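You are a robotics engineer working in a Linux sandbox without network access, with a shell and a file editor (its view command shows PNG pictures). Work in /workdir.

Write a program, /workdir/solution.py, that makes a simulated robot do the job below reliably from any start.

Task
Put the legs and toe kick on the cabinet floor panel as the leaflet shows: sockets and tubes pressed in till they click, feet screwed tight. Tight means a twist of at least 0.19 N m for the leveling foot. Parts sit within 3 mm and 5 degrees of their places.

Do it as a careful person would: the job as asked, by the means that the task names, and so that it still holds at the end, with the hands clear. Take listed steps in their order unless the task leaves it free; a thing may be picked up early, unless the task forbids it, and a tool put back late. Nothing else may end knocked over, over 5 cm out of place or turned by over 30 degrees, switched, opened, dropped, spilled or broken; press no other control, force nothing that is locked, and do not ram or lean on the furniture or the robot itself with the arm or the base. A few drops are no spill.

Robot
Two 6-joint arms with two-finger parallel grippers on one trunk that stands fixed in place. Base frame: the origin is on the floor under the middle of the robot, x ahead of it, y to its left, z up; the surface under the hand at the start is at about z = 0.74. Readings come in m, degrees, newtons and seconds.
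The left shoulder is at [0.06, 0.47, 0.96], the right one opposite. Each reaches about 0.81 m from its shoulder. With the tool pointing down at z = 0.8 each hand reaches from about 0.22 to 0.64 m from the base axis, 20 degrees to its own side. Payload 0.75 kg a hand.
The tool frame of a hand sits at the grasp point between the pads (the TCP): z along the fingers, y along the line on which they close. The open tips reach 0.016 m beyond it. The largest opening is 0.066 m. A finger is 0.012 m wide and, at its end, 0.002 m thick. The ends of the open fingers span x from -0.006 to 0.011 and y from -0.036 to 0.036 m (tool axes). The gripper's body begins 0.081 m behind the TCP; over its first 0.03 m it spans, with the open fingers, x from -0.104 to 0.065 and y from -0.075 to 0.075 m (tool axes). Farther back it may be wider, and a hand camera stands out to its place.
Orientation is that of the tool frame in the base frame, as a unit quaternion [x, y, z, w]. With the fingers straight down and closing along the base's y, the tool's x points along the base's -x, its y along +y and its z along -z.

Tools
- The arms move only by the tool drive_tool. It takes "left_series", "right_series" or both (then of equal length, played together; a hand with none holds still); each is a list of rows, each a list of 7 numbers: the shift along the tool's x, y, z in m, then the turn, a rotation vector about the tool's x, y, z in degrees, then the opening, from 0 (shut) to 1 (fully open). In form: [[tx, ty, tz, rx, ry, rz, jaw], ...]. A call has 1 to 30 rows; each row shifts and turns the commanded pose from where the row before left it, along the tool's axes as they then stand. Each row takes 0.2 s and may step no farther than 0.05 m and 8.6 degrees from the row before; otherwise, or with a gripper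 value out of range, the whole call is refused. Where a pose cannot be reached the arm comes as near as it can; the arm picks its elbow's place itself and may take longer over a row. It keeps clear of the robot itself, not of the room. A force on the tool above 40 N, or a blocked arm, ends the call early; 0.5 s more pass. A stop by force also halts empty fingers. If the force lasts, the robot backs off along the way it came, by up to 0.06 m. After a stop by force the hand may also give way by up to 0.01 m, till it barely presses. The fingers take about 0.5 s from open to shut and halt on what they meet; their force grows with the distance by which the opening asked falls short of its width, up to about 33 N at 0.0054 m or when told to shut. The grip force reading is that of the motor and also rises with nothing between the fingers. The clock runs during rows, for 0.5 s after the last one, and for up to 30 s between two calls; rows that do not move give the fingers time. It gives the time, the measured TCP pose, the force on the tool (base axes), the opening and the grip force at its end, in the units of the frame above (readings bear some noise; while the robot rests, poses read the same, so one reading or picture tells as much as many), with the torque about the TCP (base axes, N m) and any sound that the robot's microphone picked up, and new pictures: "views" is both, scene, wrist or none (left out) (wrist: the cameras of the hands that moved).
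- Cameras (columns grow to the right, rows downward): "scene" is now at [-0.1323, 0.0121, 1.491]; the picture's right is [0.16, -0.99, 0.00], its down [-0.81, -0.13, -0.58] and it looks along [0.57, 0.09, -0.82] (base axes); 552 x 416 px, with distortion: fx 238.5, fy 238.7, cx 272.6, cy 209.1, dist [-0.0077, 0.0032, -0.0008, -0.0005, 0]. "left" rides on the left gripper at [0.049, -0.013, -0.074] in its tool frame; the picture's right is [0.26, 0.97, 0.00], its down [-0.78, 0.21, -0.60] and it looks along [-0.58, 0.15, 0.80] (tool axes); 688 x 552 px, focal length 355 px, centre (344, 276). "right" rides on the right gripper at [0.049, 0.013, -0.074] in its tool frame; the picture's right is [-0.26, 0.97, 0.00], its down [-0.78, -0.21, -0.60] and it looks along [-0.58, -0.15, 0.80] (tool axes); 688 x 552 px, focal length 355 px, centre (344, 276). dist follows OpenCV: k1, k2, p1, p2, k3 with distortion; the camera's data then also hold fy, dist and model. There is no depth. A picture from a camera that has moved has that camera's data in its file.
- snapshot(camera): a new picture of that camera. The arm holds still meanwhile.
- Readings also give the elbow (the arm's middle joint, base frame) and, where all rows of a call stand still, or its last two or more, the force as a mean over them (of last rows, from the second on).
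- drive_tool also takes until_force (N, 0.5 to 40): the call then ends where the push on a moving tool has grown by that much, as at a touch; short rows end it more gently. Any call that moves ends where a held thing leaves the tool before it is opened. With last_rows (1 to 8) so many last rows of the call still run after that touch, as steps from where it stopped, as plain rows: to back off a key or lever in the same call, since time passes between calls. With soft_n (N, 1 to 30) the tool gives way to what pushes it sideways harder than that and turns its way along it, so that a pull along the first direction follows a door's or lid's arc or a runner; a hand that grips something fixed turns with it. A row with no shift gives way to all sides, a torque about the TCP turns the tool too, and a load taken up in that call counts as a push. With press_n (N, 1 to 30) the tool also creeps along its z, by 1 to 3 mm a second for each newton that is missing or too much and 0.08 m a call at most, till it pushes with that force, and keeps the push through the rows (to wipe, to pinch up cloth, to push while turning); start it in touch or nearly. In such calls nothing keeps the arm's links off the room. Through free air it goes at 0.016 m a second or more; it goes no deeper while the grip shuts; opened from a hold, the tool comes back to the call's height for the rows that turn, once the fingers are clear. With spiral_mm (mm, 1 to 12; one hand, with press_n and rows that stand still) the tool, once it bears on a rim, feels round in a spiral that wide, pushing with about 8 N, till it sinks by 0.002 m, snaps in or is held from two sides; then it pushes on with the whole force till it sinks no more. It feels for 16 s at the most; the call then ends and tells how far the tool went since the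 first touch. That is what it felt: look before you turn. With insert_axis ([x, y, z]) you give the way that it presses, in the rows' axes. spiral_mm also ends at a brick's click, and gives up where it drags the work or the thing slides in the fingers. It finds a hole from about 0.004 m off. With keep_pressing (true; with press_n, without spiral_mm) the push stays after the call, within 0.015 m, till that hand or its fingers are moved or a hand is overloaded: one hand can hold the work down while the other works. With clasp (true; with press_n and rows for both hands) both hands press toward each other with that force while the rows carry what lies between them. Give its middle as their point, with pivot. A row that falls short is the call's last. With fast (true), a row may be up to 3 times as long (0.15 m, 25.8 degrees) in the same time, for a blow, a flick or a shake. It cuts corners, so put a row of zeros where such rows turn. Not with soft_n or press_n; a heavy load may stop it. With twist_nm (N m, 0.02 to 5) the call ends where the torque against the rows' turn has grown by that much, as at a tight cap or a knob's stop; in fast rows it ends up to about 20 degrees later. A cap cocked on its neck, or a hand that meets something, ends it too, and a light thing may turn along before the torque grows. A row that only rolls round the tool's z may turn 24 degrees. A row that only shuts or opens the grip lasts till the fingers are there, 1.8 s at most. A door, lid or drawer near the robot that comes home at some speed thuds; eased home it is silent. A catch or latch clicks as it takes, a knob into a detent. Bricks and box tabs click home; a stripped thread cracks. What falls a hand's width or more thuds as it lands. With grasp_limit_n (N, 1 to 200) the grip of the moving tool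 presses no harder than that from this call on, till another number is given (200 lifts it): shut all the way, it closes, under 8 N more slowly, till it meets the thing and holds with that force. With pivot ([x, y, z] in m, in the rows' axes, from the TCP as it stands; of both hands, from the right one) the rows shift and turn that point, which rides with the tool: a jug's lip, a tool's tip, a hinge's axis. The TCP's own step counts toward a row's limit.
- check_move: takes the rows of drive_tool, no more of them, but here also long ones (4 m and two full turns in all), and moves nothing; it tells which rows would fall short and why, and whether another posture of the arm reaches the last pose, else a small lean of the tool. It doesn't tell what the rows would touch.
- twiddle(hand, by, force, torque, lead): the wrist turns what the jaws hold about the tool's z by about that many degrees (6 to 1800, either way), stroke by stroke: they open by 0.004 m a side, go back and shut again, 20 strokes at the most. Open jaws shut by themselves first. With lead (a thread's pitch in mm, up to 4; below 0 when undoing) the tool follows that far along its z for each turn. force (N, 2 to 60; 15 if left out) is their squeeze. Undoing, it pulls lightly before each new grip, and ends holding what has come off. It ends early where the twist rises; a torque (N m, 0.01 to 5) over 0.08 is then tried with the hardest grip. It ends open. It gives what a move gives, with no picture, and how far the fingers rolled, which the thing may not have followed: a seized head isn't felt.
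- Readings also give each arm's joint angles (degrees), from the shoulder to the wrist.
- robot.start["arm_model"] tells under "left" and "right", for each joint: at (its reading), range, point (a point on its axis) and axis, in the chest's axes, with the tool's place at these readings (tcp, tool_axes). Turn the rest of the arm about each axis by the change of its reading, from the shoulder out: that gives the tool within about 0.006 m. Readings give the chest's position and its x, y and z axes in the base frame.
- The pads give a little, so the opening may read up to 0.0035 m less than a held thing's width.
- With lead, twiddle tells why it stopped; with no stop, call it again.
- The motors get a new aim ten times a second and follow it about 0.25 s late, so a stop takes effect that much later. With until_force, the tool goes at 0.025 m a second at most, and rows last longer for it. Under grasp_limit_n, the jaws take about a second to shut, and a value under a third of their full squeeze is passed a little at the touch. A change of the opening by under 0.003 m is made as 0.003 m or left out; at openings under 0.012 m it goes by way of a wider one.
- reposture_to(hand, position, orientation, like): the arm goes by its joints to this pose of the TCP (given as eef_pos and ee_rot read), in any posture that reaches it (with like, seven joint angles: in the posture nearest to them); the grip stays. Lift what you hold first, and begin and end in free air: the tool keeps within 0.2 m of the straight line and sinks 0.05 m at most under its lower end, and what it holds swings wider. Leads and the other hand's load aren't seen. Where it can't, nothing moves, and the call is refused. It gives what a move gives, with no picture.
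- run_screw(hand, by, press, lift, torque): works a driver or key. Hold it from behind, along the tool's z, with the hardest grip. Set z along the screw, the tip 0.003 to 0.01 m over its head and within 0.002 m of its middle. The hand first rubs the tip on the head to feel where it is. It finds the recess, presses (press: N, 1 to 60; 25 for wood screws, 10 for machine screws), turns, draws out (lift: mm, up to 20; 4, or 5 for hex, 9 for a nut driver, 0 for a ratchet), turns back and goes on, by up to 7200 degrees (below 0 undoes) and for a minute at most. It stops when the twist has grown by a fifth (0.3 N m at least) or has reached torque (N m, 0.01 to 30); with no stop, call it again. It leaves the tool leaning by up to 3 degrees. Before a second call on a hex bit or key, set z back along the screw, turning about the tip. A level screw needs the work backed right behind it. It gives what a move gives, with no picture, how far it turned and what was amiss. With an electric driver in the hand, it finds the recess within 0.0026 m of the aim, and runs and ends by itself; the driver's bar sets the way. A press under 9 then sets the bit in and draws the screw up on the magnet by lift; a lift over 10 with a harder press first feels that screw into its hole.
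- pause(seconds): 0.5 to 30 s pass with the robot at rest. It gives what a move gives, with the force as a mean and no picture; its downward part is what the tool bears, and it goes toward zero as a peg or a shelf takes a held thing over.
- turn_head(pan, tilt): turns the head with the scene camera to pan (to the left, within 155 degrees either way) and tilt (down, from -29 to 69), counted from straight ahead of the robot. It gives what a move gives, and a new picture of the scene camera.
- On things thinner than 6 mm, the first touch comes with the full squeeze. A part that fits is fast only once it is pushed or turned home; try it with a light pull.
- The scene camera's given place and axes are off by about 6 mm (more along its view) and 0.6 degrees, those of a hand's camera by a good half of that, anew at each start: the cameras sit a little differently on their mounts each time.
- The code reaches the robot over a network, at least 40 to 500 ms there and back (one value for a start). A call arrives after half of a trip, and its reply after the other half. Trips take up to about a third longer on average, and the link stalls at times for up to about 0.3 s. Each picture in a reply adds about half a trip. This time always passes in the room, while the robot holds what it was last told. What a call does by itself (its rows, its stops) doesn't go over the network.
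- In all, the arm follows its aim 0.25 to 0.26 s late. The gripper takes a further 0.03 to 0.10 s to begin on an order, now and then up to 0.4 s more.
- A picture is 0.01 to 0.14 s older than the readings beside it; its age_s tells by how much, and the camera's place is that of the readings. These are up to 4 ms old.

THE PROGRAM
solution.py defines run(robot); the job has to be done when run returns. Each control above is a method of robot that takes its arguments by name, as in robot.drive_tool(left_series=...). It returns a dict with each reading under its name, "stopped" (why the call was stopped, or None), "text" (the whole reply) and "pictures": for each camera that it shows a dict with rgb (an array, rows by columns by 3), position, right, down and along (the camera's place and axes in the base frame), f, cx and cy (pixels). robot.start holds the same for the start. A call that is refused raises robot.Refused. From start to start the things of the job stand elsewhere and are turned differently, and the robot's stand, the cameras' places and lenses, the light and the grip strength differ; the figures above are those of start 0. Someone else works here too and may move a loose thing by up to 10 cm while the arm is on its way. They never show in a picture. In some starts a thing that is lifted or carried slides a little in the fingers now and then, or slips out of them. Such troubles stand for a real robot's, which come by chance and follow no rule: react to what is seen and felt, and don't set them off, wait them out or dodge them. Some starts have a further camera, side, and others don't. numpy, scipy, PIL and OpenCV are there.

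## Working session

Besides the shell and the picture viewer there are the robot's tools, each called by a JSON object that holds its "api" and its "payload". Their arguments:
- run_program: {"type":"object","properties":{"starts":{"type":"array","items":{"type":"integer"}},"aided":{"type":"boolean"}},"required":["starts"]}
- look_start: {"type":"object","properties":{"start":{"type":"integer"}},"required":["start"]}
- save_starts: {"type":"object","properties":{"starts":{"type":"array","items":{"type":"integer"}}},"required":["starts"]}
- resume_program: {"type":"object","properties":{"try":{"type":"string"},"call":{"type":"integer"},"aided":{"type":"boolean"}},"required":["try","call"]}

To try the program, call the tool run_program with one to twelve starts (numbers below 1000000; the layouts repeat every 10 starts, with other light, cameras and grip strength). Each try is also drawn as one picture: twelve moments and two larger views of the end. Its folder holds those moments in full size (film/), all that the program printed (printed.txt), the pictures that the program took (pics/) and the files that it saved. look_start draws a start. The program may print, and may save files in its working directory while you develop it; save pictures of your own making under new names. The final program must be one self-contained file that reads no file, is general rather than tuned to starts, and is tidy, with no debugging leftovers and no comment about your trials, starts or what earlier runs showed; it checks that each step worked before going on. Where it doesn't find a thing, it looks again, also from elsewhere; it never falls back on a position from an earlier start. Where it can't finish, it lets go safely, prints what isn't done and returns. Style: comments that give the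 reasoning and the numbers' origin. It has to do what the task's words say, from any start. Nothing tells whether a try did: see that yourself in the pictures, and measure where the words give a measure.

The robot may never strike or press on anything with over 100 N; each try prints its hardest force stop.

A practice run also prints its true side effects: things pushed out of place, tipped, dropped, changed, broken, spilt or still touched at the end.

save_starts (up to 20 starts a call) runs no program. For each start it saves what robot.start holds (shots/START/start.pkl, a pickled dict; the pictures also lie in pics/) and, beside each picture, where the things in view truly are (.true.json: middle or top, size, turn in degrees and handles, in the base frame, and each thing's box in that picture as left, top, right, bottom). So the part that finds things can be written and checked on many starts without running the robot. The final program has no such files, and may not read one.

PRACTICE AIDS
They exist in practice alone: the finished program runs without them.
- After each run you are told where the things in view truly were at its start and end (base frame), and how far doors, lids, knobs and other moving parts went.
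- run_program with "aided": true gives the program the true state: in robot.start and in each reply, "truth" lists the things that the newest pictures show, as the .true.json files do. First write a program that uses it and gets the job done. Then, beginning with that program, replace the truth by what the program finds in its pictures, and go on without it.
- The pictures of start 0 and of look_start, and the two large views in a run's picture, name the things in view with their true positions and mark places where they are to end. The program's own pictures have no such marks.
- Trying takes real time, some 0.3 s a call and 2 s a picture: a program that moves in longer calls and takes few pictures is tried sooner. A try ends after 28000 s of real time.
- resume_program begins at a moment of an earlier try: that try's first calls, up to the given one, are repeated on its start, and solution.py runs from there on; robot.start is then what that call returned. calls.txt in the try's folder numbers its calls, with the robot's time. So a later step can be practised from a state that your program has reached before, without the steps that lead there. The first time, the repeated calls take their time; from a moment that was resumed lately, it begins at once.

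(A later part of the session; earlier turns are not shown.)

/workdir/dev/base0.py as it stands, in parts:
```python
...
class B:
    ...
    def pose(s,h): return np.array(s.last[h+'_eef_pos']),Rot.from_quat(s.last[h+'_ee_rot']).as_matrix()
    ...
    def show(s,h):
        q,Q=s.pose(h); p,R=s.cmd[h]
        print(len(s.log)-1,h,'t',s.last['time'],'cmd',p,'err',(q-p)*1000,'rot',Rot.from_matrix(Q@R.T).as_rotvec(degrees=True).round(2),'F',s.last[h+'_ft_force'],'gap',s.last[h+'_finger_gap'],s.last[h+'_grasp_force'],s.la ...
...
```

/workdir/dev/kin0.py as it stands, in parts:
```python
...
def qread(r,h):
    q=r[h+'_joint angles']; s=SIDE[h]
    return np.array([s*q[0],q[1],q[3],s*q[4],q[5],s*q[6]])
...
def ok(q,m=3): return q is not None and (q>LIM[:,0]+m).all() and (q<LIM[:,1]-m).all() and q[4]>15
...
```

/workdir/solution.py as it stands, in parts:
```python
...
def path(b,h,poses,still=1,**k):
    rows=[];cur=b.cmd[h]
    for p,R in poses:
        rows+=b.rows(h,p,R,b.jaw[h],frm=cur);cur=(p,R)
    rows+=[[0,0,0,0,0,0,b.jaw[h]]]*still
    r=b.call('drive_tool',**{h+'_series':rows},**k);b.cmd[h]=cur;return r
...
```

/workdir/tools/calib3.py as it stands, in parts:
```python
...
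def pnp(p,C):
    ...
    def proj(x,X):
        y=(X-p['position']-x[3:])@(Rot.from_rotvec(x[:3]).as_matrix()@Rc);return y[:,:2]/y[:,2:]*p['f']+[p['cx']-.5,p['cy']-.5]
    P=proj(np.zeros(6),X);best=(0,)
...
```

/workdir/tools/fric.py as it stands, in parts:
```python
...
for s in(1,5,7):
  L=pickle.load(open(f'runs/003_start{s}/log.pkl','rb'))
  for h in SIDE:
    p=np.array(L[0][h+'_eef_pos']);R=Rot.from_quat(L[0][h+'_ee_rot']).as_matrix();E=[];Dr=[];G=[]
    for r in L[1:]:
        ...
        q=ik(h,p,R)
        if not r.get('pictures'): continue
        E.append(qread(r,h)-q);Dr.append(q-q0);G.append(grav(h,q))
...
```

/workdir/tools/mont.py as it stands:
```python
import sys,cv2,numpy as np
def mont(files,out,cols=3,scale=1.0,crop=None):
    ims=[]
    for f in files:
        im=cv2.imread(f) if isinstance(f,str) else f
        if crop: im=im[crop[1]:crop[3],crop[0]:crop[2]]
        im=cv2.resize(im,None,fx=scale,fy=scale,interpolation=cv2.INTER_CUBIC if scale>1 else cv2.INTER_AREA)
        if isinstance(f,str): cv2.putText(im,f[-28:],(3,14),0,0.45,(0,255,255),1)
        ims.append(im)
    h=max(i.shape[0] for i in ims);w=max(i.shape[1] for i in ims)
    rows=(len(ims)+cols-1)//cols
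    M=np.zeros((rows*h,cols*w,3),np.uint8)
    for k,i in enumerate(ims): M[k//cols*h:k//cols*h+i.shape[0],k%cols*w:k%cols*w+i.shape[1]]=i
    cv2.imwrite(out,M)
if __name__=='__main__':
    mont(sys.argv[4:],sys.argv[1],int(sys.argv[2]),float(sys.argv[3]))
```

```bash
cd /workdir; mkdir -p src
cat > src/10_geometry.py <<'E'
import itertools
from dataclasses import dataclass, field, replace

import cv2
import numpy as np
from scipy import ndimage
from scipy.optimize import least_squares
from scipy.spatial.transform import Rotation

MM = 0.001
UP = np.array([0.0, 0.0, 1.0])
TABLE_Z = 0.74


# ---------------------------------------------------------------------------
# Poses: 4 x 4 matrices, or stacks of them. Lengths in m, angles in degrees.
# ---------------------------------------------------------------------------

def shift(x=0.0, y=0.0, z=0.0):
    x, y, z = np.broadcast_arrays(x, y, z)
    T = np.tile(np.eye(4), x.shape + (1, 1))
    T[..., 0, 3], T[..., 1, 3], T[..., 2, 3] = x, y, z
    return T


def turn(axis, degrees):
    a = np.radians(degrees)
    i, j = {"x": (1, 2), "y": (2, 0), "z": (0, 1)}[axis]
    T = np.tile(np.eye(4), np.shape(a) + (1, 1))
    T[..., i, i] = T[..., j, j] = np.cos(a)
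    T[..., j, i], T[..., i, j] = np.sin(a), -np.sin(a)
    return T


def from_step(step):
    """The pose of a step: a shift and a rotation vector, as in a row."""
    step = np.asarray(step, float)
    T = shift(step[..., 0], step[..., 1], step[..., 2])
    T[..., :3, :3] = Rotation.from_rotvec(step[..., 3:], degrees=True).as_matrix()
    return T


def to_step(T):
    return np.concatenate([T[..., :3, 3], Rotation.from_matrix(T[..., :3, :3]).as_rotvec(degrees=True)], -1)


def inv(T):
    return np.linalg.inv(T)


def apply(T, points):
    return points @ np.swapaxes(T[..., :3, :3], -1, -2) + T[..., None, :3, 3]


def norm(v):
    return np.linalg.norm(v, axis=-1)


def unit(v):
    return v / np.maximum(norm(v), 1e-12)[..., None]


def angle(a, b):
    return np.degrees(np.arccos(np.clip(np.sum(unit(a) * unit(b), -1), -1, 1)))


def heading(v):
    return np.degrees(np.arctan2(v[..., 1], v[..., 0]))


def wrap(degrees, period=360):
    return (degrees + period / 2) % period - period / 2


def at(T):
    """A frame with the origin of T and the base's axes."""
    return shift(T[..., 0, 3], T[..., 1, 3], T[..., 2, 3])


def grid(*axes):
    return np.stack(np.meshgrid(*axes, indexing="ij"), -1).reshape(-1, len(axes))


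def span(half, step):
    n = int(round(half / step))
    return np.arange(-n, n + 1) * step


# ---------------------------------------------------------------------------
# The arms
# ---------------------------------------------------------------------------

# Link lengths, as robot.start["arm_model"] gives them.
UPPER_ARM = (0.06, 0.0, 0.30)
FOREARM = 0.30
HAND = 0.1997
DOWN = turn("y", 180)


class Kinematics:
    """One arm's joints, and where its tool and camera truly are.

    The readings are off by the joints' zero errors, the links' sag, the base's
    seat and the camera's mount. `errors` holds these 21 numbers; they are
    fitted to pictures of the panel at each start."""

    # Their usual sizes: zeros (degrees), sag of joints 2 to 5 (degrees at full
    # lever), base shift (m) and tilt, camera shift (m) and turn.
    SPREAD = np.array([0.7, 0.5, 0.5, 3, 3, 3, 0.2, 0.2, 0.2, 0.2, 0.005, 0.005, 0.001, 0.3, 0.3,
                       0.003, 0.003, 0.004, 0.25, 0.25, 0.25])

    def __init__(self, side, start):
        self.side = side
        model = start["arm_model"][side]
        self.shoulder = np.add(start["chest position"], model["point"][1])
        # The left arm counts its three roll joints the other way round.
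        sign = 1 if side == "right" else -1
        self.signs = np.array([sign, 1, 1, sign, 1, sign])
        self.limits = np.delete(np.array(model["range"]), 2, 0)
        self.errors = np.zeros(21)
        self.mount = inv(self.read_pose(start)) @ camera_pose(start["pictures"][side])

    def read_joints(self, reply):
        return np.delete(reply[self.side + "_joint angles"], 2) * self.signs

    def read_pose(self, reply):
        T = shift(*reply[self.side + "_eef_pos"])
        T[:3, :3] = Rotation.from_quat(reply[self.side + "_ee_rot"]).as_matrix()
        return T

    def links(self, q):
        """The frames of elbow, wrist and tool of a faultless arm."""
        upper = shift(*self.shoulder) @ turn("z", q[..., 0]) @ turn("y", q[..., 1])
        elbow = upper @ shift(*UPPER_ARM) @ turn("y", q[..., 2])
        wrist = elbow @ shift(z=FOREARM) @ turn("z", q[..., 3])
        return elbow, wrist, wrist @ turn("y", q[..., 4]) @ turn("z", q[..., 5]) @ shift(z=HAND)

    def _joint_errors(self, q):
        elbow, wrist, tool = self.links(q)
        weight = np.cross(tool[..., :3, 2], -UP)
        fore = np.sin(np.radians(q[..., 1] + q[..., 2]))
        levers = [np.sin(np.radians(q[..., 1])) + fore, fore,
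                  np.sum(weight * wrist[..., :3, 2], -1), np.sum(weight * wrist[..., :3, 1], -1)]
        errors = np.zeros_like(q) + self.errors[:6]
        errors[..., 1:5] += np.stack(levers, -1) * self.errors[6:10]
        return errors

    def _seat(self):
        return shift(*self.shoulder) @ from_step([*self.errors[10:15], 0]) @ shift(*-self.shoulder)

    def tool(self, q):
        """The true pose of the tool at these readings of the joints."""
        return self._seat() @ self.links(q + self._joint_errors(q))[2]

    def tool_at(self, reply):
        """The joints are read to 0.1 degrees; the TCP's reading is finer."""
        q = self.read_joints(reply)
        return shift(*(self.read_pose(reply) - self.links(q)[2])[:3, 3]) @ self.tool(q)

    def camera(self):
        return from_step(self.errors[15:]) @ self.mount

    def solve(self, T):
        """Joint angles of a faultless arm, elbow up; NaN out of reach."""
        w = T[..., :3, 3] - HAND * T[..., :3, 2] - self.shoulder
        upper, crook = np.hypot(UPPER_ARM[0], UPPER_ARM[2]), np.arctan2(UPPER_ARM[0], UPPER_ARM[2])
        c = (norm(w) ** 2 - upper ** 2 - FOREARM ** 2) / (2 * upper * FOREARM)
        bend = np.arccos(np.where(np.abs(c) < 1, c, np.nan))
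        lean = np.arctan2(norm(w[..., :2]), w[..., 2]) - np.arctan2(FOREARM * np.sin(bend), upper + FOREARM * c)
        q1, q2, q3 = heading(w), np.degrees(lean - crook), np.degrees(bend + crook)
        M = turn("y", -q2 - q3) @ turn("z", -q1) @ T
        return np.stack([q1, q2, q3, heading(M[..., :2, 2]), angle(M[..., :3, 2], UP),
                         180 - heading(M[..., 2, :2]) % 360], -1)

    def joints(self, T):
        """The readings of the joints at which the tool truly has the pose T."""
        q = self.solve(inv(self._seat()) @ T)
        return q - self._joint_errors(q - self.errors[:6])

    def slack(self, q):
        """Degrees left to the nearest limit, stretched elbow or straight wrist."""
        low, high = self.limits.T.copy()
        low[2], low[4] = 22, 12
        return np.nan_to_num(np.minimum(q - low, high - q).min(-1), nan=-90)


def camera_pose(picture):
    T = shift(*picture["position"])
    T[:3, :3] = Rotation.from_matrix(np.stack([picture[k] for k in ("right", "down", "along")], 1)).as_matrix()
    return T
E
cat > src/20_shapes.py <<'E'


# ---------------------------------------------------------------------------
# Shapes: every thing is a few blocks and rings along its own z
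# ---------------------------------------------------------------------------

# Colours of faces that look up, in middling light.
WOOD, WHITE, BLUE = (200, 165, 118), (222, 218, 215), (72, 110, 180)
BLACK, HOLE, SLATE = (62, 60, 61), (80, 70, 60), (95, 90, 96)
ORANGE, GREY, RUBBER = (235, 120, 45), (170, 168, 172), (70, 68, 68)


class Block:
    def __init__(self, x, y, z, colour, sides=None):
        """Extents in mm. `sides` are the colours of the x and y faces."""
        self.low, self.high = np.array([x, y, z], float).T * MM
        self.colours = np.array([*(sides or (colour, colour)), colour], float)

    def hit(self, eye, rays):
        """Where rays enter: distance (inf for a miss), normal and colour."""
        rays = np.where(np.abs(rays) < 1e-9, 1e-9, rays)
        a, b = (self.low - eye) / rays, (self.high - eye) / rays
        near, far = np.minimum(a, b), np.maximum(a, b).min(1)
        face, t = near.argmax(1), near.max(1)
        return np.where((t < far) & (t > 0), t, np.inf), -np.eye(3)[face] * np.sign(rays), self.colours[face]

    def edges(self, eye, step):
        """Points on the edges, and the edges' directions there."""
        for axis in range(3):
            n = int((self.high - self.low)[axis] / step)
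            values = [[low, high] for low, high in zip(self.low, self.high)]
            values[axis] = np.linspace(self.low[axis], self.high[axis], n + 2)[1:-1]
            points = grid(*values)
            yield points, np.tile(np.eye(3)[axis], (len(points), 1))

    def distance(self, points):
        return outside(np.maximum(self.low - points, points - self.high))


class Ring:
    def __init__(self, diameter, z, colour, bore=0.0, centre=(0, 0)):
        """Sizes in mm; with no bore it is a cylinder."""
        self.radius, self.bore = diameter * MM / 2, bore * MM / 2
        self.centre = np.array([*centre, 0.0]) * MM
        self.low = self.centre + [-self.radius, -self.radius, z[0] * MM]
        self.high = self.centre + [self.radius, self.radius, z[1] * MM]
        self.colour = np.array(colour, float)

    def hit(self, eye, rays):
        eye = eye - self.centre
        a, b = np.sum(rays[:, :2] ** 2, 1) + 1e-12, rays[:, :2] @ eye[:2]

        def crossings(radius):
            d = b * b - a * (eye[:2] @ eye[:2] - radius ** 2)
            half = np.where(d > 0, np.sqrt(np.abs(d)), -np.inf)
            return (-b - half) / a, (-b + half) / a

        rise = np.where(np.abs(rays[:, 2]) < 1e-9, 1e-9, rays[:, 2])
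        ends = np.sort([(self.low[2] - eye[2]) / rise, (self.high[2] - eye[2]) / rise], 0)
        enter, leave = crossings(self.radius)
        t, wall = np.maximum(enter, ends[0]), (enter > ends[0]) * 1.0
        if self.bore:
            into, out = crossings(self.bore)
            hollow = (into < t) & (t < out)
            t, wall = np.where(hollow, out, t), np.where(hollow, -1.0, wall)
        met = (t < np.minimum(leave, ends[1])) & (t > 0)
        normal = unit((eye + np.where(met, t, 0)[:, None] * rays) * [1, 1, 0]) * wall[:, None]
        normal[:, 2] = (wall == 0) * -np.sign(rise)
        return np.where(met, t, np.inf), normal, np.tile(self.colour, (len(t), 1))

    def edges(self, eye, step):
        for radius in filter(None, (self.radius, self.bore)):
            a = np.linspace(0, 2 * np.pi, max(8, int(2 * np.pi * radius / step)), endpoint=False)
            out = np.stack([np.cos(a), np.sin(a), 0 * a], 1)
            for z in (self.low[2], self.high[2]):
                yield self.centre + radius * out + z * UP, np.cross(UP, out)
        eye = eye - self.centre
        if norm(eye[:2]) > self.radius:
            z = np.linspace(self.low[2], self.high[2], int((self.high - self.low)[2] / step) + 2)[1:-1]
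            for side in (-1, 1):
                a = np.arctan2(eye[1], eye[0]) + side * np.arccos(self.radius / norm(eye[:2]))
                foot = self.centre + self.radius * np.array([np.cos(a), np.sin(a), 0])
                yield foot + z[:, None] * UP, np.tile(UP, (len(z), 1))

    def distance(self, points):
        r, z = norm(points[..., :2] - self.centre[:2]), points[..., 2]
        return outside(np.stack([r - self.radius, np.maximum(self.low[2] - z, z - self.high[2])], -1))


def outside(excess):
    """Signed distance to a shape, from the excess over its bounds along each axis."""
    return norm(np.maximum(excess, 0)) + np.minimum(excess.max(-1), 0)


@dataclass(eq=False)
class Kind:
    name: str
    solids: list
    symmetry: int = 360     # degrees about z after which it looks the same; 0 if round

    def __post_init__(self):
        low, high = np.min([s.low for s in self.solids], 0), np.max([s.high for s in self.solids], 0)
        self.middle, self.radius = (low + high) / 2, norm(high - low) / 2


@dataclass(eq=False)
class Thing:
    kind: Kind
    pose: np.ndarray

    @property
    def middle(self):
        return apply(self.pose, self.kind.middle[None])[0]

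    def moved(self, T):
        return replace(self, pose=T @ self.pose)
E
cat > src/25_parts.py <<'E'


LEGS = [(-66, -135), (-66, 135), (82, -135), (82, 135)]
PEGS = grid([-19, 19], [-19, 19])
PANEL = Kind("panel", [Block((-130, 130), (-190, 190), (-18, 0), WHITE, sides=((150, 125, 90), (170, 140, 100))),
                       Block((-85, -61), (-50, 50), (0, 0.02), BLUE)]
             + [Ring(8.2, (0, 0.02), HOLE, centre=peg + leg) for leg in LEGS for peg in PEGS])
PANEL_Z = TABLE_Z + 0.018
E
cat > src/30_vision.py <<'E'


# ---------------------------------------------------------------------------
# Seeing: shapes are fitted to the edges in a picture
# ---------------------------------------------------------------------------

class View:
    """A picture with the pose of its camera. `hidden` marks the fingers."""

    def __init__(self, picture, pose, hidden=None):
        self.rgb = cv2.GaussianBlur(picture["rgb"].astype(np.float32), (0, 0), 0.6)
        self.pose = pose
        self.focal = np.array([picture["f"], picture.get("fy", picture["f"])])
        self.centre = np.array([picture["cx"], picture["cy"]]) - 0.5
        self.lens = picture.get("dist")
        self.hidden = np.zeros(self.rgb.shape[:2], bool) if hidden is None else hidden

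    @property
    def eye(self):
        return self.pose[:3, 3]

    def project(self, points):
        """Pixels of points; those behind or far beside the camera land outside."""
        local = (points - self.eye) @ self.pose[:3, :3]
        xy = local[..., :2] / np.maximum(local[..., 2:], 1e-4)
        if self.lens is not None:
            k1, k2, p1, p2, k3 = self.lens
            x, y = np.clip(xy[..., 0], -2, 2), np.clip(xy[..., 1], -2, 2)
            r = x * x + y * y
            xy = xy * (1 + r * (k1 + r * (k2 + r * k3)))[..., None] + np.stack(
                [2 * p1 * x * y + p2 * (r + 2 * x * x), p1 * (r + 2 * y * y) + 2 * p2 * x * y], -1)
        return xy * self.focal + self.centre

    def shows(self, pixels, border=4):
        height, width = self.hidden.shape
        inside = np.all((pixels > border) & (pixels < [width - 1 - border, height - 1 - border]), -1)
        return inside & ~lookup(self.hidden, pixels)


def lookup(image, pixels):
    u = np.clip(pixels[..., 0] + 0.5, 0, image.shape[1] - 1).astype(int)
    v = np.clip(pixels[..., 1] + 0.5, 0, image.shape[0] - 1).astype(int)
    return image[v, u]


def cast(eye, rays, things):
    """What unit rays meet first: distance, colour and index of the thing (-1: the table)."""
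    depth = (TABLE_Z - eye[2]) / np.minimum(rays[:, 2], -1e-3) + 0.001
    colour, owner = np.tile(np.array(WOOD, float), (len(rays), 1)), np.full(len(rays), -1)
    for index, thing in enumerate(things):
        near = np.nonzero(norm(np.cross(rays, thing.middle - eye)) < thing.kind.radius)[0]
        if not len(near):
            continue
        R = thing.pose[:3, :3]
        local_eye, local_rays = (eye - thing.pose[:3, 3]) @ R, rays[near] @ R
        for solid in thing.kind.solids:
            t, normal, paint = solid.hit(local_eye, local_rays)
            first = t < depth[near]
            # The light comes from above: walls are about 0.6 times as bright as tops.
            shade = 0.6 + 0.4 * np.maximum(normal[first] @ R[2], -0.3)
            depth[near[first]], colour[near[first]], owner[near[first]] = t[first], paint[first] * shade[:, None], index
    return depth, colour, owner


@dataclass
class Edges:
    """Points on the edges that a view should show."""
    points: np.ndarray
    normals: np.ndarray     # across the edge, in the picture
    change: np.ndarray      # of the colour along the normal


def expected_edges(view, things, others=(), spacing=3.0):
    """The visible edges of `things`, about `spacing` pixels apart."""
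    pieces = []
    for thing in things:
        eye = apply(inv(thing.pose), view.eye[None])[0]
        step = spacing * norm(thing.middle - view.eye) / view.focal[0]
        pieces += [(apply(thing.pose, points), along @ thing.pose[:3, :3].T)
                   for solid in thing.kind.solids for points, along in solid.edges(eye, step)]
    points, along = map(np.concatenate, zip(*pieces))
    keep = view.shows(view.project(points))
    points, along = points[keep], along[keep]
    rays, reach = unit(points - view.eye), norm(points - view.eye)
    across = unit(np.cross(rays, along)) * 0.8 / view.focal[0]
    depth, colour, _ = cast(view.eye, unit(np.concatenate([rays, rays + across, rays - across])), [*things, *others])
    depth, colour = depth.reshape(3, -1), colour.reshape(3, -1, 3)
    pixels = view.project(points)
    tangents = unit(view.project(points + 1e-4 * along) - pixels)
    normals = tangents[:, ::-1] * [1, -1]
    normals *= np.sign(np.sum(normals * (view.project(points + across * reach[:, None]) - pixels), 1))[:, None]
    change = colour[1] - colour[2]
    keep = (depth[0] > reach - 0.0004) & (norm(change) > 20) & (norm(np.cross(rays, along)) > 0.25)
    # A block's hidden and seen edges may coincide in the picture: keep one of them.
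    keep[keep] &= np.isin(np.arange(keep.sum()), np.unique(np.round(pixels[keep]), axis=0, return_index=True)[1])
    return Edges(points[keep], normals[keep], change[keep])


def find_edges(view, edges, scale):
    """For each point, how far along its normal the picture has such an edge (NaN: none)."""
    if not len(edges.points):
        return np.zeros(0)
    offsets = span(2 * scale + 2, 0.5)
    pixels = view.project(edges.points)[:, None] + offsets[:, None] * edges.normals[:, None]
    sideways = edges.normals[:, None, ::-1] * [1, -1]
    profile = sum(cv2.remap(view.rgb, (pixels + k * sideways).astype(np.float32), None, cv2.INTER_LINEAR,
                            borderMode=cv2.BORDER_REPLICATE) for k in (-1.2, 0, 1.2)) / 3
    level = np.einsum("nsc,nc->ns", profile, unit(edges.change))
    # The rise over 2 pixels, as a share of the expected change.
    rise = (level[:, 4:] - level[:, :-4]) / norm(edges.change)[:, None]
    left, mid, right = rise[:, :-2], rise[:, 1:-1], rise[:, 2:]
    peak = (mid > left) & (mid >= right) & (mid > 0.1) & ~lookup(view.hidden, pixels[:, 3:-3])
    merit = peak * np.minimum(mid, 0.6) * np.exp(-0.5 * (offsets[3:-3] / scale) ** 2)
    best = np.arange(len(merit)), merit.argmax(1)
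    fine = 0.25 * (left[best] - right[best]) / np.minimum(left[best] - 2 * mid[best] + right[best], -1e-6)
    return np.where(merit[best] > 0, offsets[3:-3][best[1]] + fine, np.nan)


@dataclass
class Fit:
    move: np.ndarray        # takes the things to where they are seen
    found: int              # edge points that the pictures confirm
    sought: int
    spread: np.ndarray      # standard errors, along and about the frame's axes

    @property
    def share(self):
        return self.found / max(self.sought, 1)

    @property
    def merit(self):
        return self.found - 0.7 * (self.sought - self.found)


def fit(views, things, others, frame, sigma, scales=(4, 2, 1.2), start=np.eye(4)):
    """Move `things` as one body so that their edges meet those in the views.

    `sigma` tells how far they may be off along and about the axes of `frame`;
    `scales` are the search widths of the rounds, in pixels."""
    sigma = np.asarray(sigma, float)
    step = to_step(inv(frame) @ start @ frame)
    for scale in scales:
        here = frame @ from_step(step)
        moved = [thing.moved(here @ inv(frame)) for thing in things]
        slopes, gaps = [], []
        for view in views:
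            edges = expected_edges(view, moved, others)
            pixels = view.project(edges.points)
            pull = np.stack([np.sum((view.project(edges.points + 1e-5 * axis) - pixels) * edges.normals, 1)
                             for axis in frame[:3, :3].T], 1) / 1e-5
            lever = (edges.points - here[:3, 3]) @ frame[:3, :3]
            slopes.append(np.hstack([pull, np.radians(np.cross(lever, pull))]))
            gaps.append(find_edges(view, edges, scale))
        gap = np.concatenate(gaps)
        seen = ~np.isnan(gap)
        J, gap = np.concatenate(slopes)[seen] * sigma, gap[seen]
        change = np.zeros(6)
        for width in np.array([2, 1, 0.6, 0.4, 0.4]) * scale:
            # Neighbouring points err together, so each counts as good to a pixel only.
            weight = (1 + ((gap - J @ change) / width) ** 2) ** -2 / max(1, scale / 2) ** 2
            information = J.T @ (J * weight[:, None]) + np.eye(6)
            change = np.linalg.solve(information, J.T @ (gap * weight) - step / sigma)
        step = step + change * sigma
    return Fit(frame @ from_step(step) @ inv(frame), int(np.sum(np.abs(gap - J @ change) < 0.8)), len(seen),
               np.sqrt(np.diag(inv(information))) * sigma)


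def best_moves(view, things, others, moves, blur, count):
    """Those of many small moves that lay the things' edges best on the picture's."""
    edges = expected_edges(view, things, others, spacing=6.0)
    if not len(edges.points):
        return moves[:1]
    smooth = cv2.GaussianBlur(view.rgb, (0, 0), blur)
    pixels = view.project(apply(moves, edges.points))
    step = blur * edges.normals
    rise = np.sum((lookup(smooth, pixels + step) - lookup(smooth, pixels - step)) * unit(edges.change), -1)
    merit = np.sum(np.clip(rise / norm(edges.change), -0.4, 0.4) * view.shows(pixels), 1)
    chosen = []
    for index in np.argsort(-merit)[:300]:
        if all(norm(pixels[index] - pixels[other]).mean() > 2 * blur for other in chosen):
            chosen.append(index)
        if len(chosen) == count:
            break
    return moves[chosen]


def search(views, things, others, frame, sigma, steps, blur=3.0, count=3):
    """Like fit, from the best of many steps of `frame` in the first view."""
    moves = best_moves(views[0], things, others, frame @ from_step(steps) @ inv(frame), blur, count)
    return max((fit(views, things, others, frame, sigma, (2 * blur, blur, 2, 1.2), move) for move in moves),
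               key=lambda result: result.merit)
E
cat > tools/lib.py <<'E'
import glob,pickle,sys,time
sys.path.insert(0,'/workdir/tools')
for _f in sorted(glob.glob('/workdir/src/[0-8]*.py')): exec(compile(open(_f).read(),_f,'exec'))
from mont import mont
np.set_printoptions(precision=4,suppress=True,linewidth=200)
def draw(view,things,others=(),zoom=1,box=None,spacing=3):
    im=np.clip(view.rgb[...,::-1],0,255).astype(np.uint8).copy()
    im=(255*(im/255.)**.75).astype(np.uint8)
    im[view.hidden]=im[view.hidden]*.8+[40,0,0]
    e=expected_edges(view,things,others,spacing) if things else None
    if box=='auto':
        u=view.project(e.points);c=(u.min(0)+u.max(0))/2;r=np.ptp(u,axis=0).max()/2+12;box=[int(max(0,c[0]-r)),int(max(0,c[1]-r)),int(c[0]+r),int(c[1]+r)];zoom=zoom/(2*r)
    box=box or [0,0,im.shape[1],im.shape[0]]
    im=cv2.resize(im[box[1]:box[3],box[0]:box[2]],None,fx=zoom,fy=zoom,interpolation=cv2.INTER_CUBIC)
    if e is not None:
      g=find_edges(view,e,1.2)
      for u,k in zip(view.project(e.points),g):
        cv2.circle(im,tuple(((u-box[:2]+.5)*zoom*16-8).astype(int)),16 if zoom>1.5 else 10,(0,255,0) if abs(k)<.8 else (0,0,255),-1,cv2.LINE_AA,4)
    return im
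E
cat > tools/t1.py <<'E'
exec(open('tools/lib.py').read())
out={};ims=[]
for s in(1,5,7):
    L=pickle.load(open(f'runs/003_start{s}/log.pkl','rb'));panel=Thing(PANEL,shift(.425,.1 if s==5 else .2,.758))
    for h in('left','right'):
        K=Kinematics(h,L[0]);obs=[];t0=time.time()
        for r in L[1:]:
            if h not in r.get('pictures',{}): continue
            v=View(r['pictures'][h],K.tool_at(r)@K.camera())
            a=span(8,1);steps=np.c_[np.zeros((len(a)**2*7,3)),grid(a,a,span(7.5,2.5))]
            f=search([v],[panel],[],v.pose,[.015]*3+[5]*3,steps,4,4)
            obs.append((r,inv(f.move)@v.pose,f))
            if len(ims)<6 and len(obs)%5==0: ims.append(draw(v,[panel.moved(f.move)]))
        print(s,h,(time.time()-t0)/len(obs),np.array([o[2].share for o in obs]).round(2))
        out[s,h]=(L[0],[({k:v for k,v in r.items() if k!='pictures'},T,f.share,f.spread) for r,T,f in obs])
pickle.dump(out,open('v/calib2.pkl','wb'));mont(ims,'v/a.png',3,.8)
E
python3 tools/t1.py
```

```text
1 left 0.323416789372762 [0.84 0.92 0.76 0.82 0.81 0.87 0.76 0.72 0.83 0.8  0.66 0.87 1.   0.94 0.83 0.78 0.92 0.8  0.84 0.91 0.96 0.73 0.94 0.72]
1 right 0.3055899739265442 [0.98 0.95 0.97 0.77 0.82 0.96 0.97 0.96 0.96 0.99 0.98 0.93 0.94 0.99 0.98 0.94 0.97 0.86 0.73 0.97 0.94 0.98 0.98 0.98]
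5 left 0.31180233756701153 [0.8  0.79 0.68 0.83 0.72 0.84 0.86 0.82 0.72 0.74 0.83 0.93 0.88 0.93 0.81 0.75 0.74 0.68 0.65 0.86 0.83 0.8  0.97 0.76]
5 right 0.3212472101052602 [0.83 0.78 0.99 0.76 0.96 0.94 0.83 0.81 0.84 0.72 0.75 0.85 0.86 0.74 0.84 0.82 0.85 0.8  0.88 0.8  0.81 0.89 0.81 0.96]
7 left 0.28523069620132446 [0.82 0.99 0.81 0.87 0.78 0.91 0.7  0.74 0.82 0.84 0.7  0.81 0.29 0.92 0.83 0.82 0.91 0.78 0.97 0.91 1.   0.78 0.91 0.75]
7 right 0.28074772159258526 [0.97 0.9  0.93 0.79 0.71 0.91 0.85 0.94 0.82 0.9  0.95 0.85 0.93 0.96 0.93 0.94 0.96 0.92 0.75 0.92 0.83 0.76 0.95 0.98]
```

View /workdir/v/a.png

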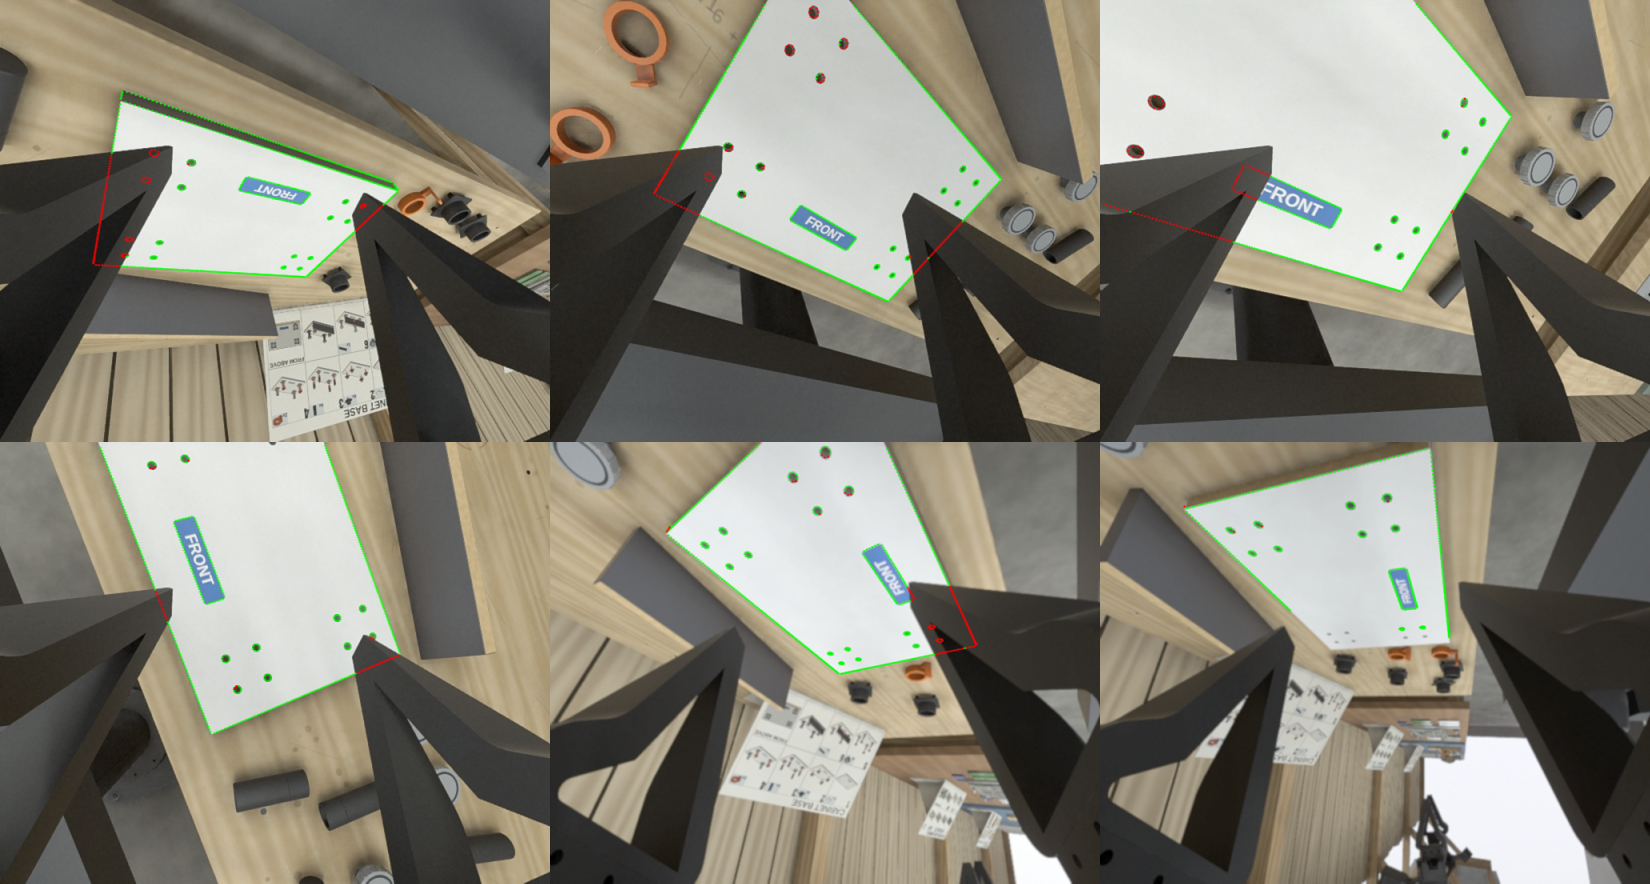

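```bash
cd /workdir; python3 - <<'E'
s=open('src/30_vision.py').read()
s=s.replace("    depth = (TABLE_Z - eye[2]) / np.minimum(rays[:, 2], -1e-3) + 0.001\n","    depth = np.full(len(rays), np.inf)\n")
open('src/30_vision.py','w').write(s)
s=open('src/25_parts.py').read()
s=s.replace("Block((-130, 130), (-190, 190), (-18, 0), WHITE, sides=((150, 125, 90), (170, 140, 100))),","Block((-130, 130), (-190, 190), (-18, 0), WHITE, sides=((150, 125, 90), (150, 125, 90))),")
open('src/25_parts.py','w').write(s)
E
cat >> tools/lib.py <<'E'
def dims(make,x0,obs,sigma,iters=6,free=None,scales=(3,2,1.5,1.2,1.2,1.2)):
    """obs: list of [views, pose, others]; fits dims x (mm) and the poses jointly"""
    x=np.array(x0,float);n=len(x)
    for it in range(iters):
        A=np.eye(n)*.05;b=np.zeros(n);sc=scales[min(it,len(scales)-1)];tot=[0,0];K=make(x);Ks=[make(x+np.eye(n)[k]*1e-3) for k in range(n)]
        for o in obs:
            th=Thing(K,o[1]);f=fit(o[0],[th],o[2],at(th.pose),sigma,(sc,));o[1]=f.move@o[1];th=Thing(K,o[1]);Js=[];gs=[];tot[0]+=f.found;tot[1]+=f.sought
            for v in o[0]:
                e=expected_edges(v,[th],o[2]);g=find_edges(v,e,sc);ok=~np.isnan(g)
                if not ok.any(): continue
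                eye=apply(inv(th.pose),v.eye[None])[0];step=3*norm(th.middle-v.eye)/v.focal[0]
                allp=lambda K:apply(th.pose,np.concatenate([p for s in K.solids for p,a in s.edges(eye,step)]))
                P0=allp(K)
                from scipy.spatial import cKDTree
                idx=cKDTree(P0).query(e.points)[1];u=v.project(e.points);cols=[]
                for Kk in Ks:
                    P=allp(Kk);cols.append(np.sum((v.project(P[idx])-u)*e.normals,1)/1e-3 if len(P)==len(P0) else np.zeros(len(u)))
                for k in range(6):
                    d=np.eye(6)[k]*sigma[k]*1e-3;cols.append(np.sum((v.project(apply(at(th.pose)@from_step(d)@inv(at(th.pose)),e.points))-u)*e.normals,1)/1e-3)
                Js.append(np.stack(cols,1)[ok]);gs.append(g[ok])
            J=np.concatenate(Js);g=np.concatenate(gs);w=(1+(g/sc)**2)**-2
            H=J.T@(J*w[:,None]);H[n:,n:]+=np.eye(6);r=J.T@(g*w);S=H[:n,n:]@inv(H[n:,n:])
            A+=H[:n,:n]-S@H[n:,:n];b+=r[:n]-S@r[n:]
        x+=np.linalg.solve(A,b)
    print('dims',x.round(2),'sd',np.sqrt(np.diag(inv(A))).round(2),'share %.2f'%(tot[0]/tot[1]));return x
E
cat > tools/t2.py <<'E'
exec(open('tools/lib.py').read())
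D=pickle.load(open('v/calib2.pkl','rb'));obs=[]
for s in(1,5):
    L=pickle.load(open(f'runs/003_start{s}/log.pkl','rb'));P=shift(.425,.1 if s==5 else .2,.758)
    for h in('left','right'):
        R=[r for r in L[1:] if h in r.get('pictures',{})]
        for r,o in list(zip(R,D[s,h][1]))[::3]: obs.append([[View(r['pictures'][h],o[1])],P.copy(),[]])
mk=lambda x:Kind('p',[Block((-x[0],x[0]),(-x[1],x[1]),(-18,0),WHITE,sides=((150,125,90),)*2),Block((x[2],x[3]),(-x[4],x[4]),(0,.02),BLUE)]+[Ring(x[5],(0,.02),HOLE,centre=p+l) for l in[(x[6],-135),(x[6],135),(x[7],-135),(x[7],135)] for p in PEGS])
dims(mk,[130,190,-85,-61,50,8.2,-66,82],obs,[.005]*3+[1]*3,4)
E
python3 tools/t2.py
```

```text
dims [130.32 190.27 -84.91 -61.21  49.86   9.11 -66.06  82.03] sd [0.04 0.05 0.05 0.05 0.06 0.04 0.05 0.05] share 0.83
```

```bash
cd /workdir; python3 - <<'E'
s=open('src/30_vision.py').read()
s=s.replace('''        self.rgb = cv2.GaussianBlur(picture["rgb"].astype(np.float32), (0, 0), 0.6)
''','''        # Lenses blur the light, not the coded values: edges lie true in the former.
        self.light = cv2.GaussianBlur((picture["rgb"].astype(np.float32) / 255) ** GAMMA, (0, 0), 0.6)
        self.rgb = 255 * self.light ** (1 / GAMMA)
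''')
s=s.replace("class View:","GAMMA = 2.2\n\n\nclass View:")
a=s.index("    profile = sum(cv2.remap");b=s.index("@dataclass\nclass Fit")
s=s[:a]+'''    light = sum(cv2.remap(view.light, (pixels + k * sideways).astype(np.float32), None, cv2.INTER_LINEAR,
                          borderMode=cv2.BORDER_REPLICATE) for k in (-1.2, 0, 1.2)) / 3

    def rise(profile):
        """Over 2 pixels, as a share of the expected change."""
        level = np.einsum("nsc,nc->ns", profile, edges.change) / norm(edges.change)[:, None] ** 2
        return level[:, 4:] - level[:, :-4]

    steep, strength, offsets = rise(light), rise(255 * light ** (1 / GAMMA))[:, 1:-1], offsets[3:-3]
    left, mid, right = steep[:, :-2], steep[:, 1:-1], steep[:, 2:]
    peak = (mid > left) & (mid >= right) & (strength > 0.1) & ~lookup(view.hidden, pixels[:, 3:-3])
    merit = peak * np.minimum(strength, 0.6) * np.exp(-0.5 * (offsets / scale) ** 2)
    best = np.arange(len(merit)), merit.argmax(1)
    fine = 0.25 * (left[best] - right[best]) / np.minimum(left[best] - 2 * mid[best] + right[best], -1e-12)
    return np.where(merit[best] > 0, offsets[best[1]] + fine, np.nan)


'''+s[b:]
open('src/30_vision.py','w').write(s)
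E
python3 tools/t2.py
```

```text
dims [130.2  190.14 -84.94 -61.07  49.93   9.4  -66.02  82.05] sd [0.04 0.04 0.05 0.05 0.06 0.04 0.05 0.05] share 0.83
```

```bash
cd /workdir; sed -i 's/Ring(8.2, (0, 0.02)/Ring(9.5, (0, 0.02)/' src/25_parts.py
cat > src/40_arm.py <<'E'


# ---------------------------------------------------------------------------
# Moving an arm
# ---------------------------------------------------------------------------

OPEN = 0.066


class Link:
    """The robot, with its newest readings."""

    def __init__(self, robot):
        self.robot = robot
        self.readings = dict(robot.start)

    def call(self, control, **arguments):
        reply = getattr(self.robot, control)(**arguments)
        self.readings.update(reply)
        return reply


class Arm(Kinematics):
    def __init__(self, side, link):
        super().__init__(side, link.readings)
        self.link = link
        self.aim = self.read_pose(link.readings)    # the commanded pose, as the robot reckons it
        self.opening = OPEN
        self.load = None                            # the held thing, posed in the tool's frame

    @property
    def q(self):
        return self.read_joints(self.link.readings)

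    @property
    def here(self):
        return self.tool_at(self.link.readings)

    @property
    def gap(self):
        return self.link.readings[self.side + "_finger_gap"]

    def drive(self, aims, rest=1, **options):
        """Play a series of commanded poses; it ends at the first stop."""
        aims = np.concatenate([[self.aim], aims, [aims[-1] if len(aims) else self.aim] * rest or np.zeros((0, 4, 4))])
        rows = [[*map(float, step), self.opening / OPEN] for step in np.round(to_step(inv(aims[:-1]) @ aims[1:]), 7)]
        for first in range(0, len(rows), 30):
            part = rows[first:first + 30]
            reply = self.link.call("drive_tool", **{self.side + "_series": part}, **options)
            self.aim = aims[first + len(part)]
            if reply["stopped"] or "press_n" in options:
                self.aim = self.read_pose(reply)
                break
        return reply

    def follow(self, waypoints, pace=1.0, **options):
        """Go by straight lines in the joints' space."""
        aims, q0 = [], self.solve(self.aim)
        if np.isnan(q0).any():
            q0 = self.q
        for q1 in waypoints:
            rough = self.links(np.linspace(q0, q1, 21))[2]
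            steps = to_step(inv(rough[:-1]) @ rough[1:])
            # A row may be 0.05 m and 8.6 degrees long.
            rows = 20 * max(norm(steps[:, :3]).max() / 0.04, norm(steps[:, 3:]).max() / 7.5) / pace
            aims += list(self.links(np.linspace(q0, q1, int(rows) + 2)[1:])[2])
            q0 = q1
        return self.drive(np.array(aims), **options)

    def grip(self, opening, rest=3, **options):
        self.opening = opening
        return self.drive(np.zeros((0, 4, 4)), rest=rest, **options)

    def look(self):
        picture = self.link.call("snapshot", camera=self.side)["pictures"][self.side]
        return View(picture, self.here @ self.camera())

    def calibrate(self, sightings):
        """Fit the errors to pairs of a reply and the camera's true pose."""
        q = np.array([self.read_joints(reply) for reply, _ in sightings])
        fine = at(np.array([self.read_pose(reply) for reply, _ in sightings])) @ inv(at(self.links(q)[2]))
        truth = inv(np.array([pose for _, pose in sightings]))

        def residuals(x):
            self.errors = x * self.SPREAD
            misses = to_step(truth @ fine @ self.tool(q) @ self.camera()) / SIGHTING_SPREAD
            return np.concatenate([misses.ravel() / np.sqrt(1 + (misses.ravel() / 4) ** 2) ** 0.5, x])

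        x = least_squares(residuals, self.errors / self.SPREAD, method="lm").x
        return np.abs(residuals(x)[:-21]).reshape(-1, 6).max(1)


# How well one picture of the panel fixes the camera (m, degrees).
SIGHTING_SPREAD = np.array([0.0004] * 3 + [0.07] * 3)
E
cat > tools/t3.py <<'E'
exec(open('tools/lib.py').read())
D=pickle.load(open('v/calib2.pkl','rb'));rng=np.random.default_rng(0)
class R_: pass
for (s,h),(st,obs) in D.items():
    r=R_();r.start=st;obs=[o for o in obs if o[2]>.55];o=[]
    for n in (4,6,8,12):
        E=[]
        for t in range(4):
            A=Arm(h,Link(r));I=rng.permutation(len(obs));A.calibrate([obs[i][:2] for i in I[:n]])
            E+=[to_step(inv(obs[i][1])@A.tool_at(obs[i][0])@A.camera()) for i in I[n:]]
        E=np.array(E);o.append('%d: %.2fmm %.2fdeg'%(n,np.median(norm(E[:,:3]))*1000,np.median(norm(E[:,3:]))))
    A.calibrate([o_[:2] for o_ in obs]);print(s,h,*o,A.errors[15:18]*1000)
E
python3 tools/t1.py >/dev/null; python3 tools/t3.py
```

```text
1 left 4: 0.62mm 0.12deg 6: 0.42mm 0.09deg 8: 0.41mm 0.09deg 12: 0.38mm 0.08deg [2.4096 2.3535 2.9012]
1 right 4: 0.73mm 0.11deg 6: 0.63mm 0.10deg 8: 0.62mm 0.07deg 12: 0.79mm 0.09deg [ 2.2776  0.7991 -6.0716]
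5 left 4: 0.50mm 0.13deg 6: 0.44mm 0.11deg 8: 0.37mm 0.09deg 12: 0.38mm 0.10deg [-2.473  -0.948  -0.6479]
5 right 4: 0.68mm 0.12deg 6: 0.58mm 0.10deg 8: 0.52mm 0.09deg 12: 0.40mm 0.07deg [-6.2181 -1.3668  3.5181]
7 left 4: 0.73mm 0.15deg 6: 0.47mm 0.12deg 8: 0.43mm 0.12deg 12: 0.44mm 0.12deg [-3.4437 -0.1852  5.8177]
7 right 4: 0.65mm 0.11deg 6: 0.66mm 0.10deg 8: 0.47mm 0.09deg 12: 0.51mm 0.08deg [-0.9445 -0.1537  2.2214]
```

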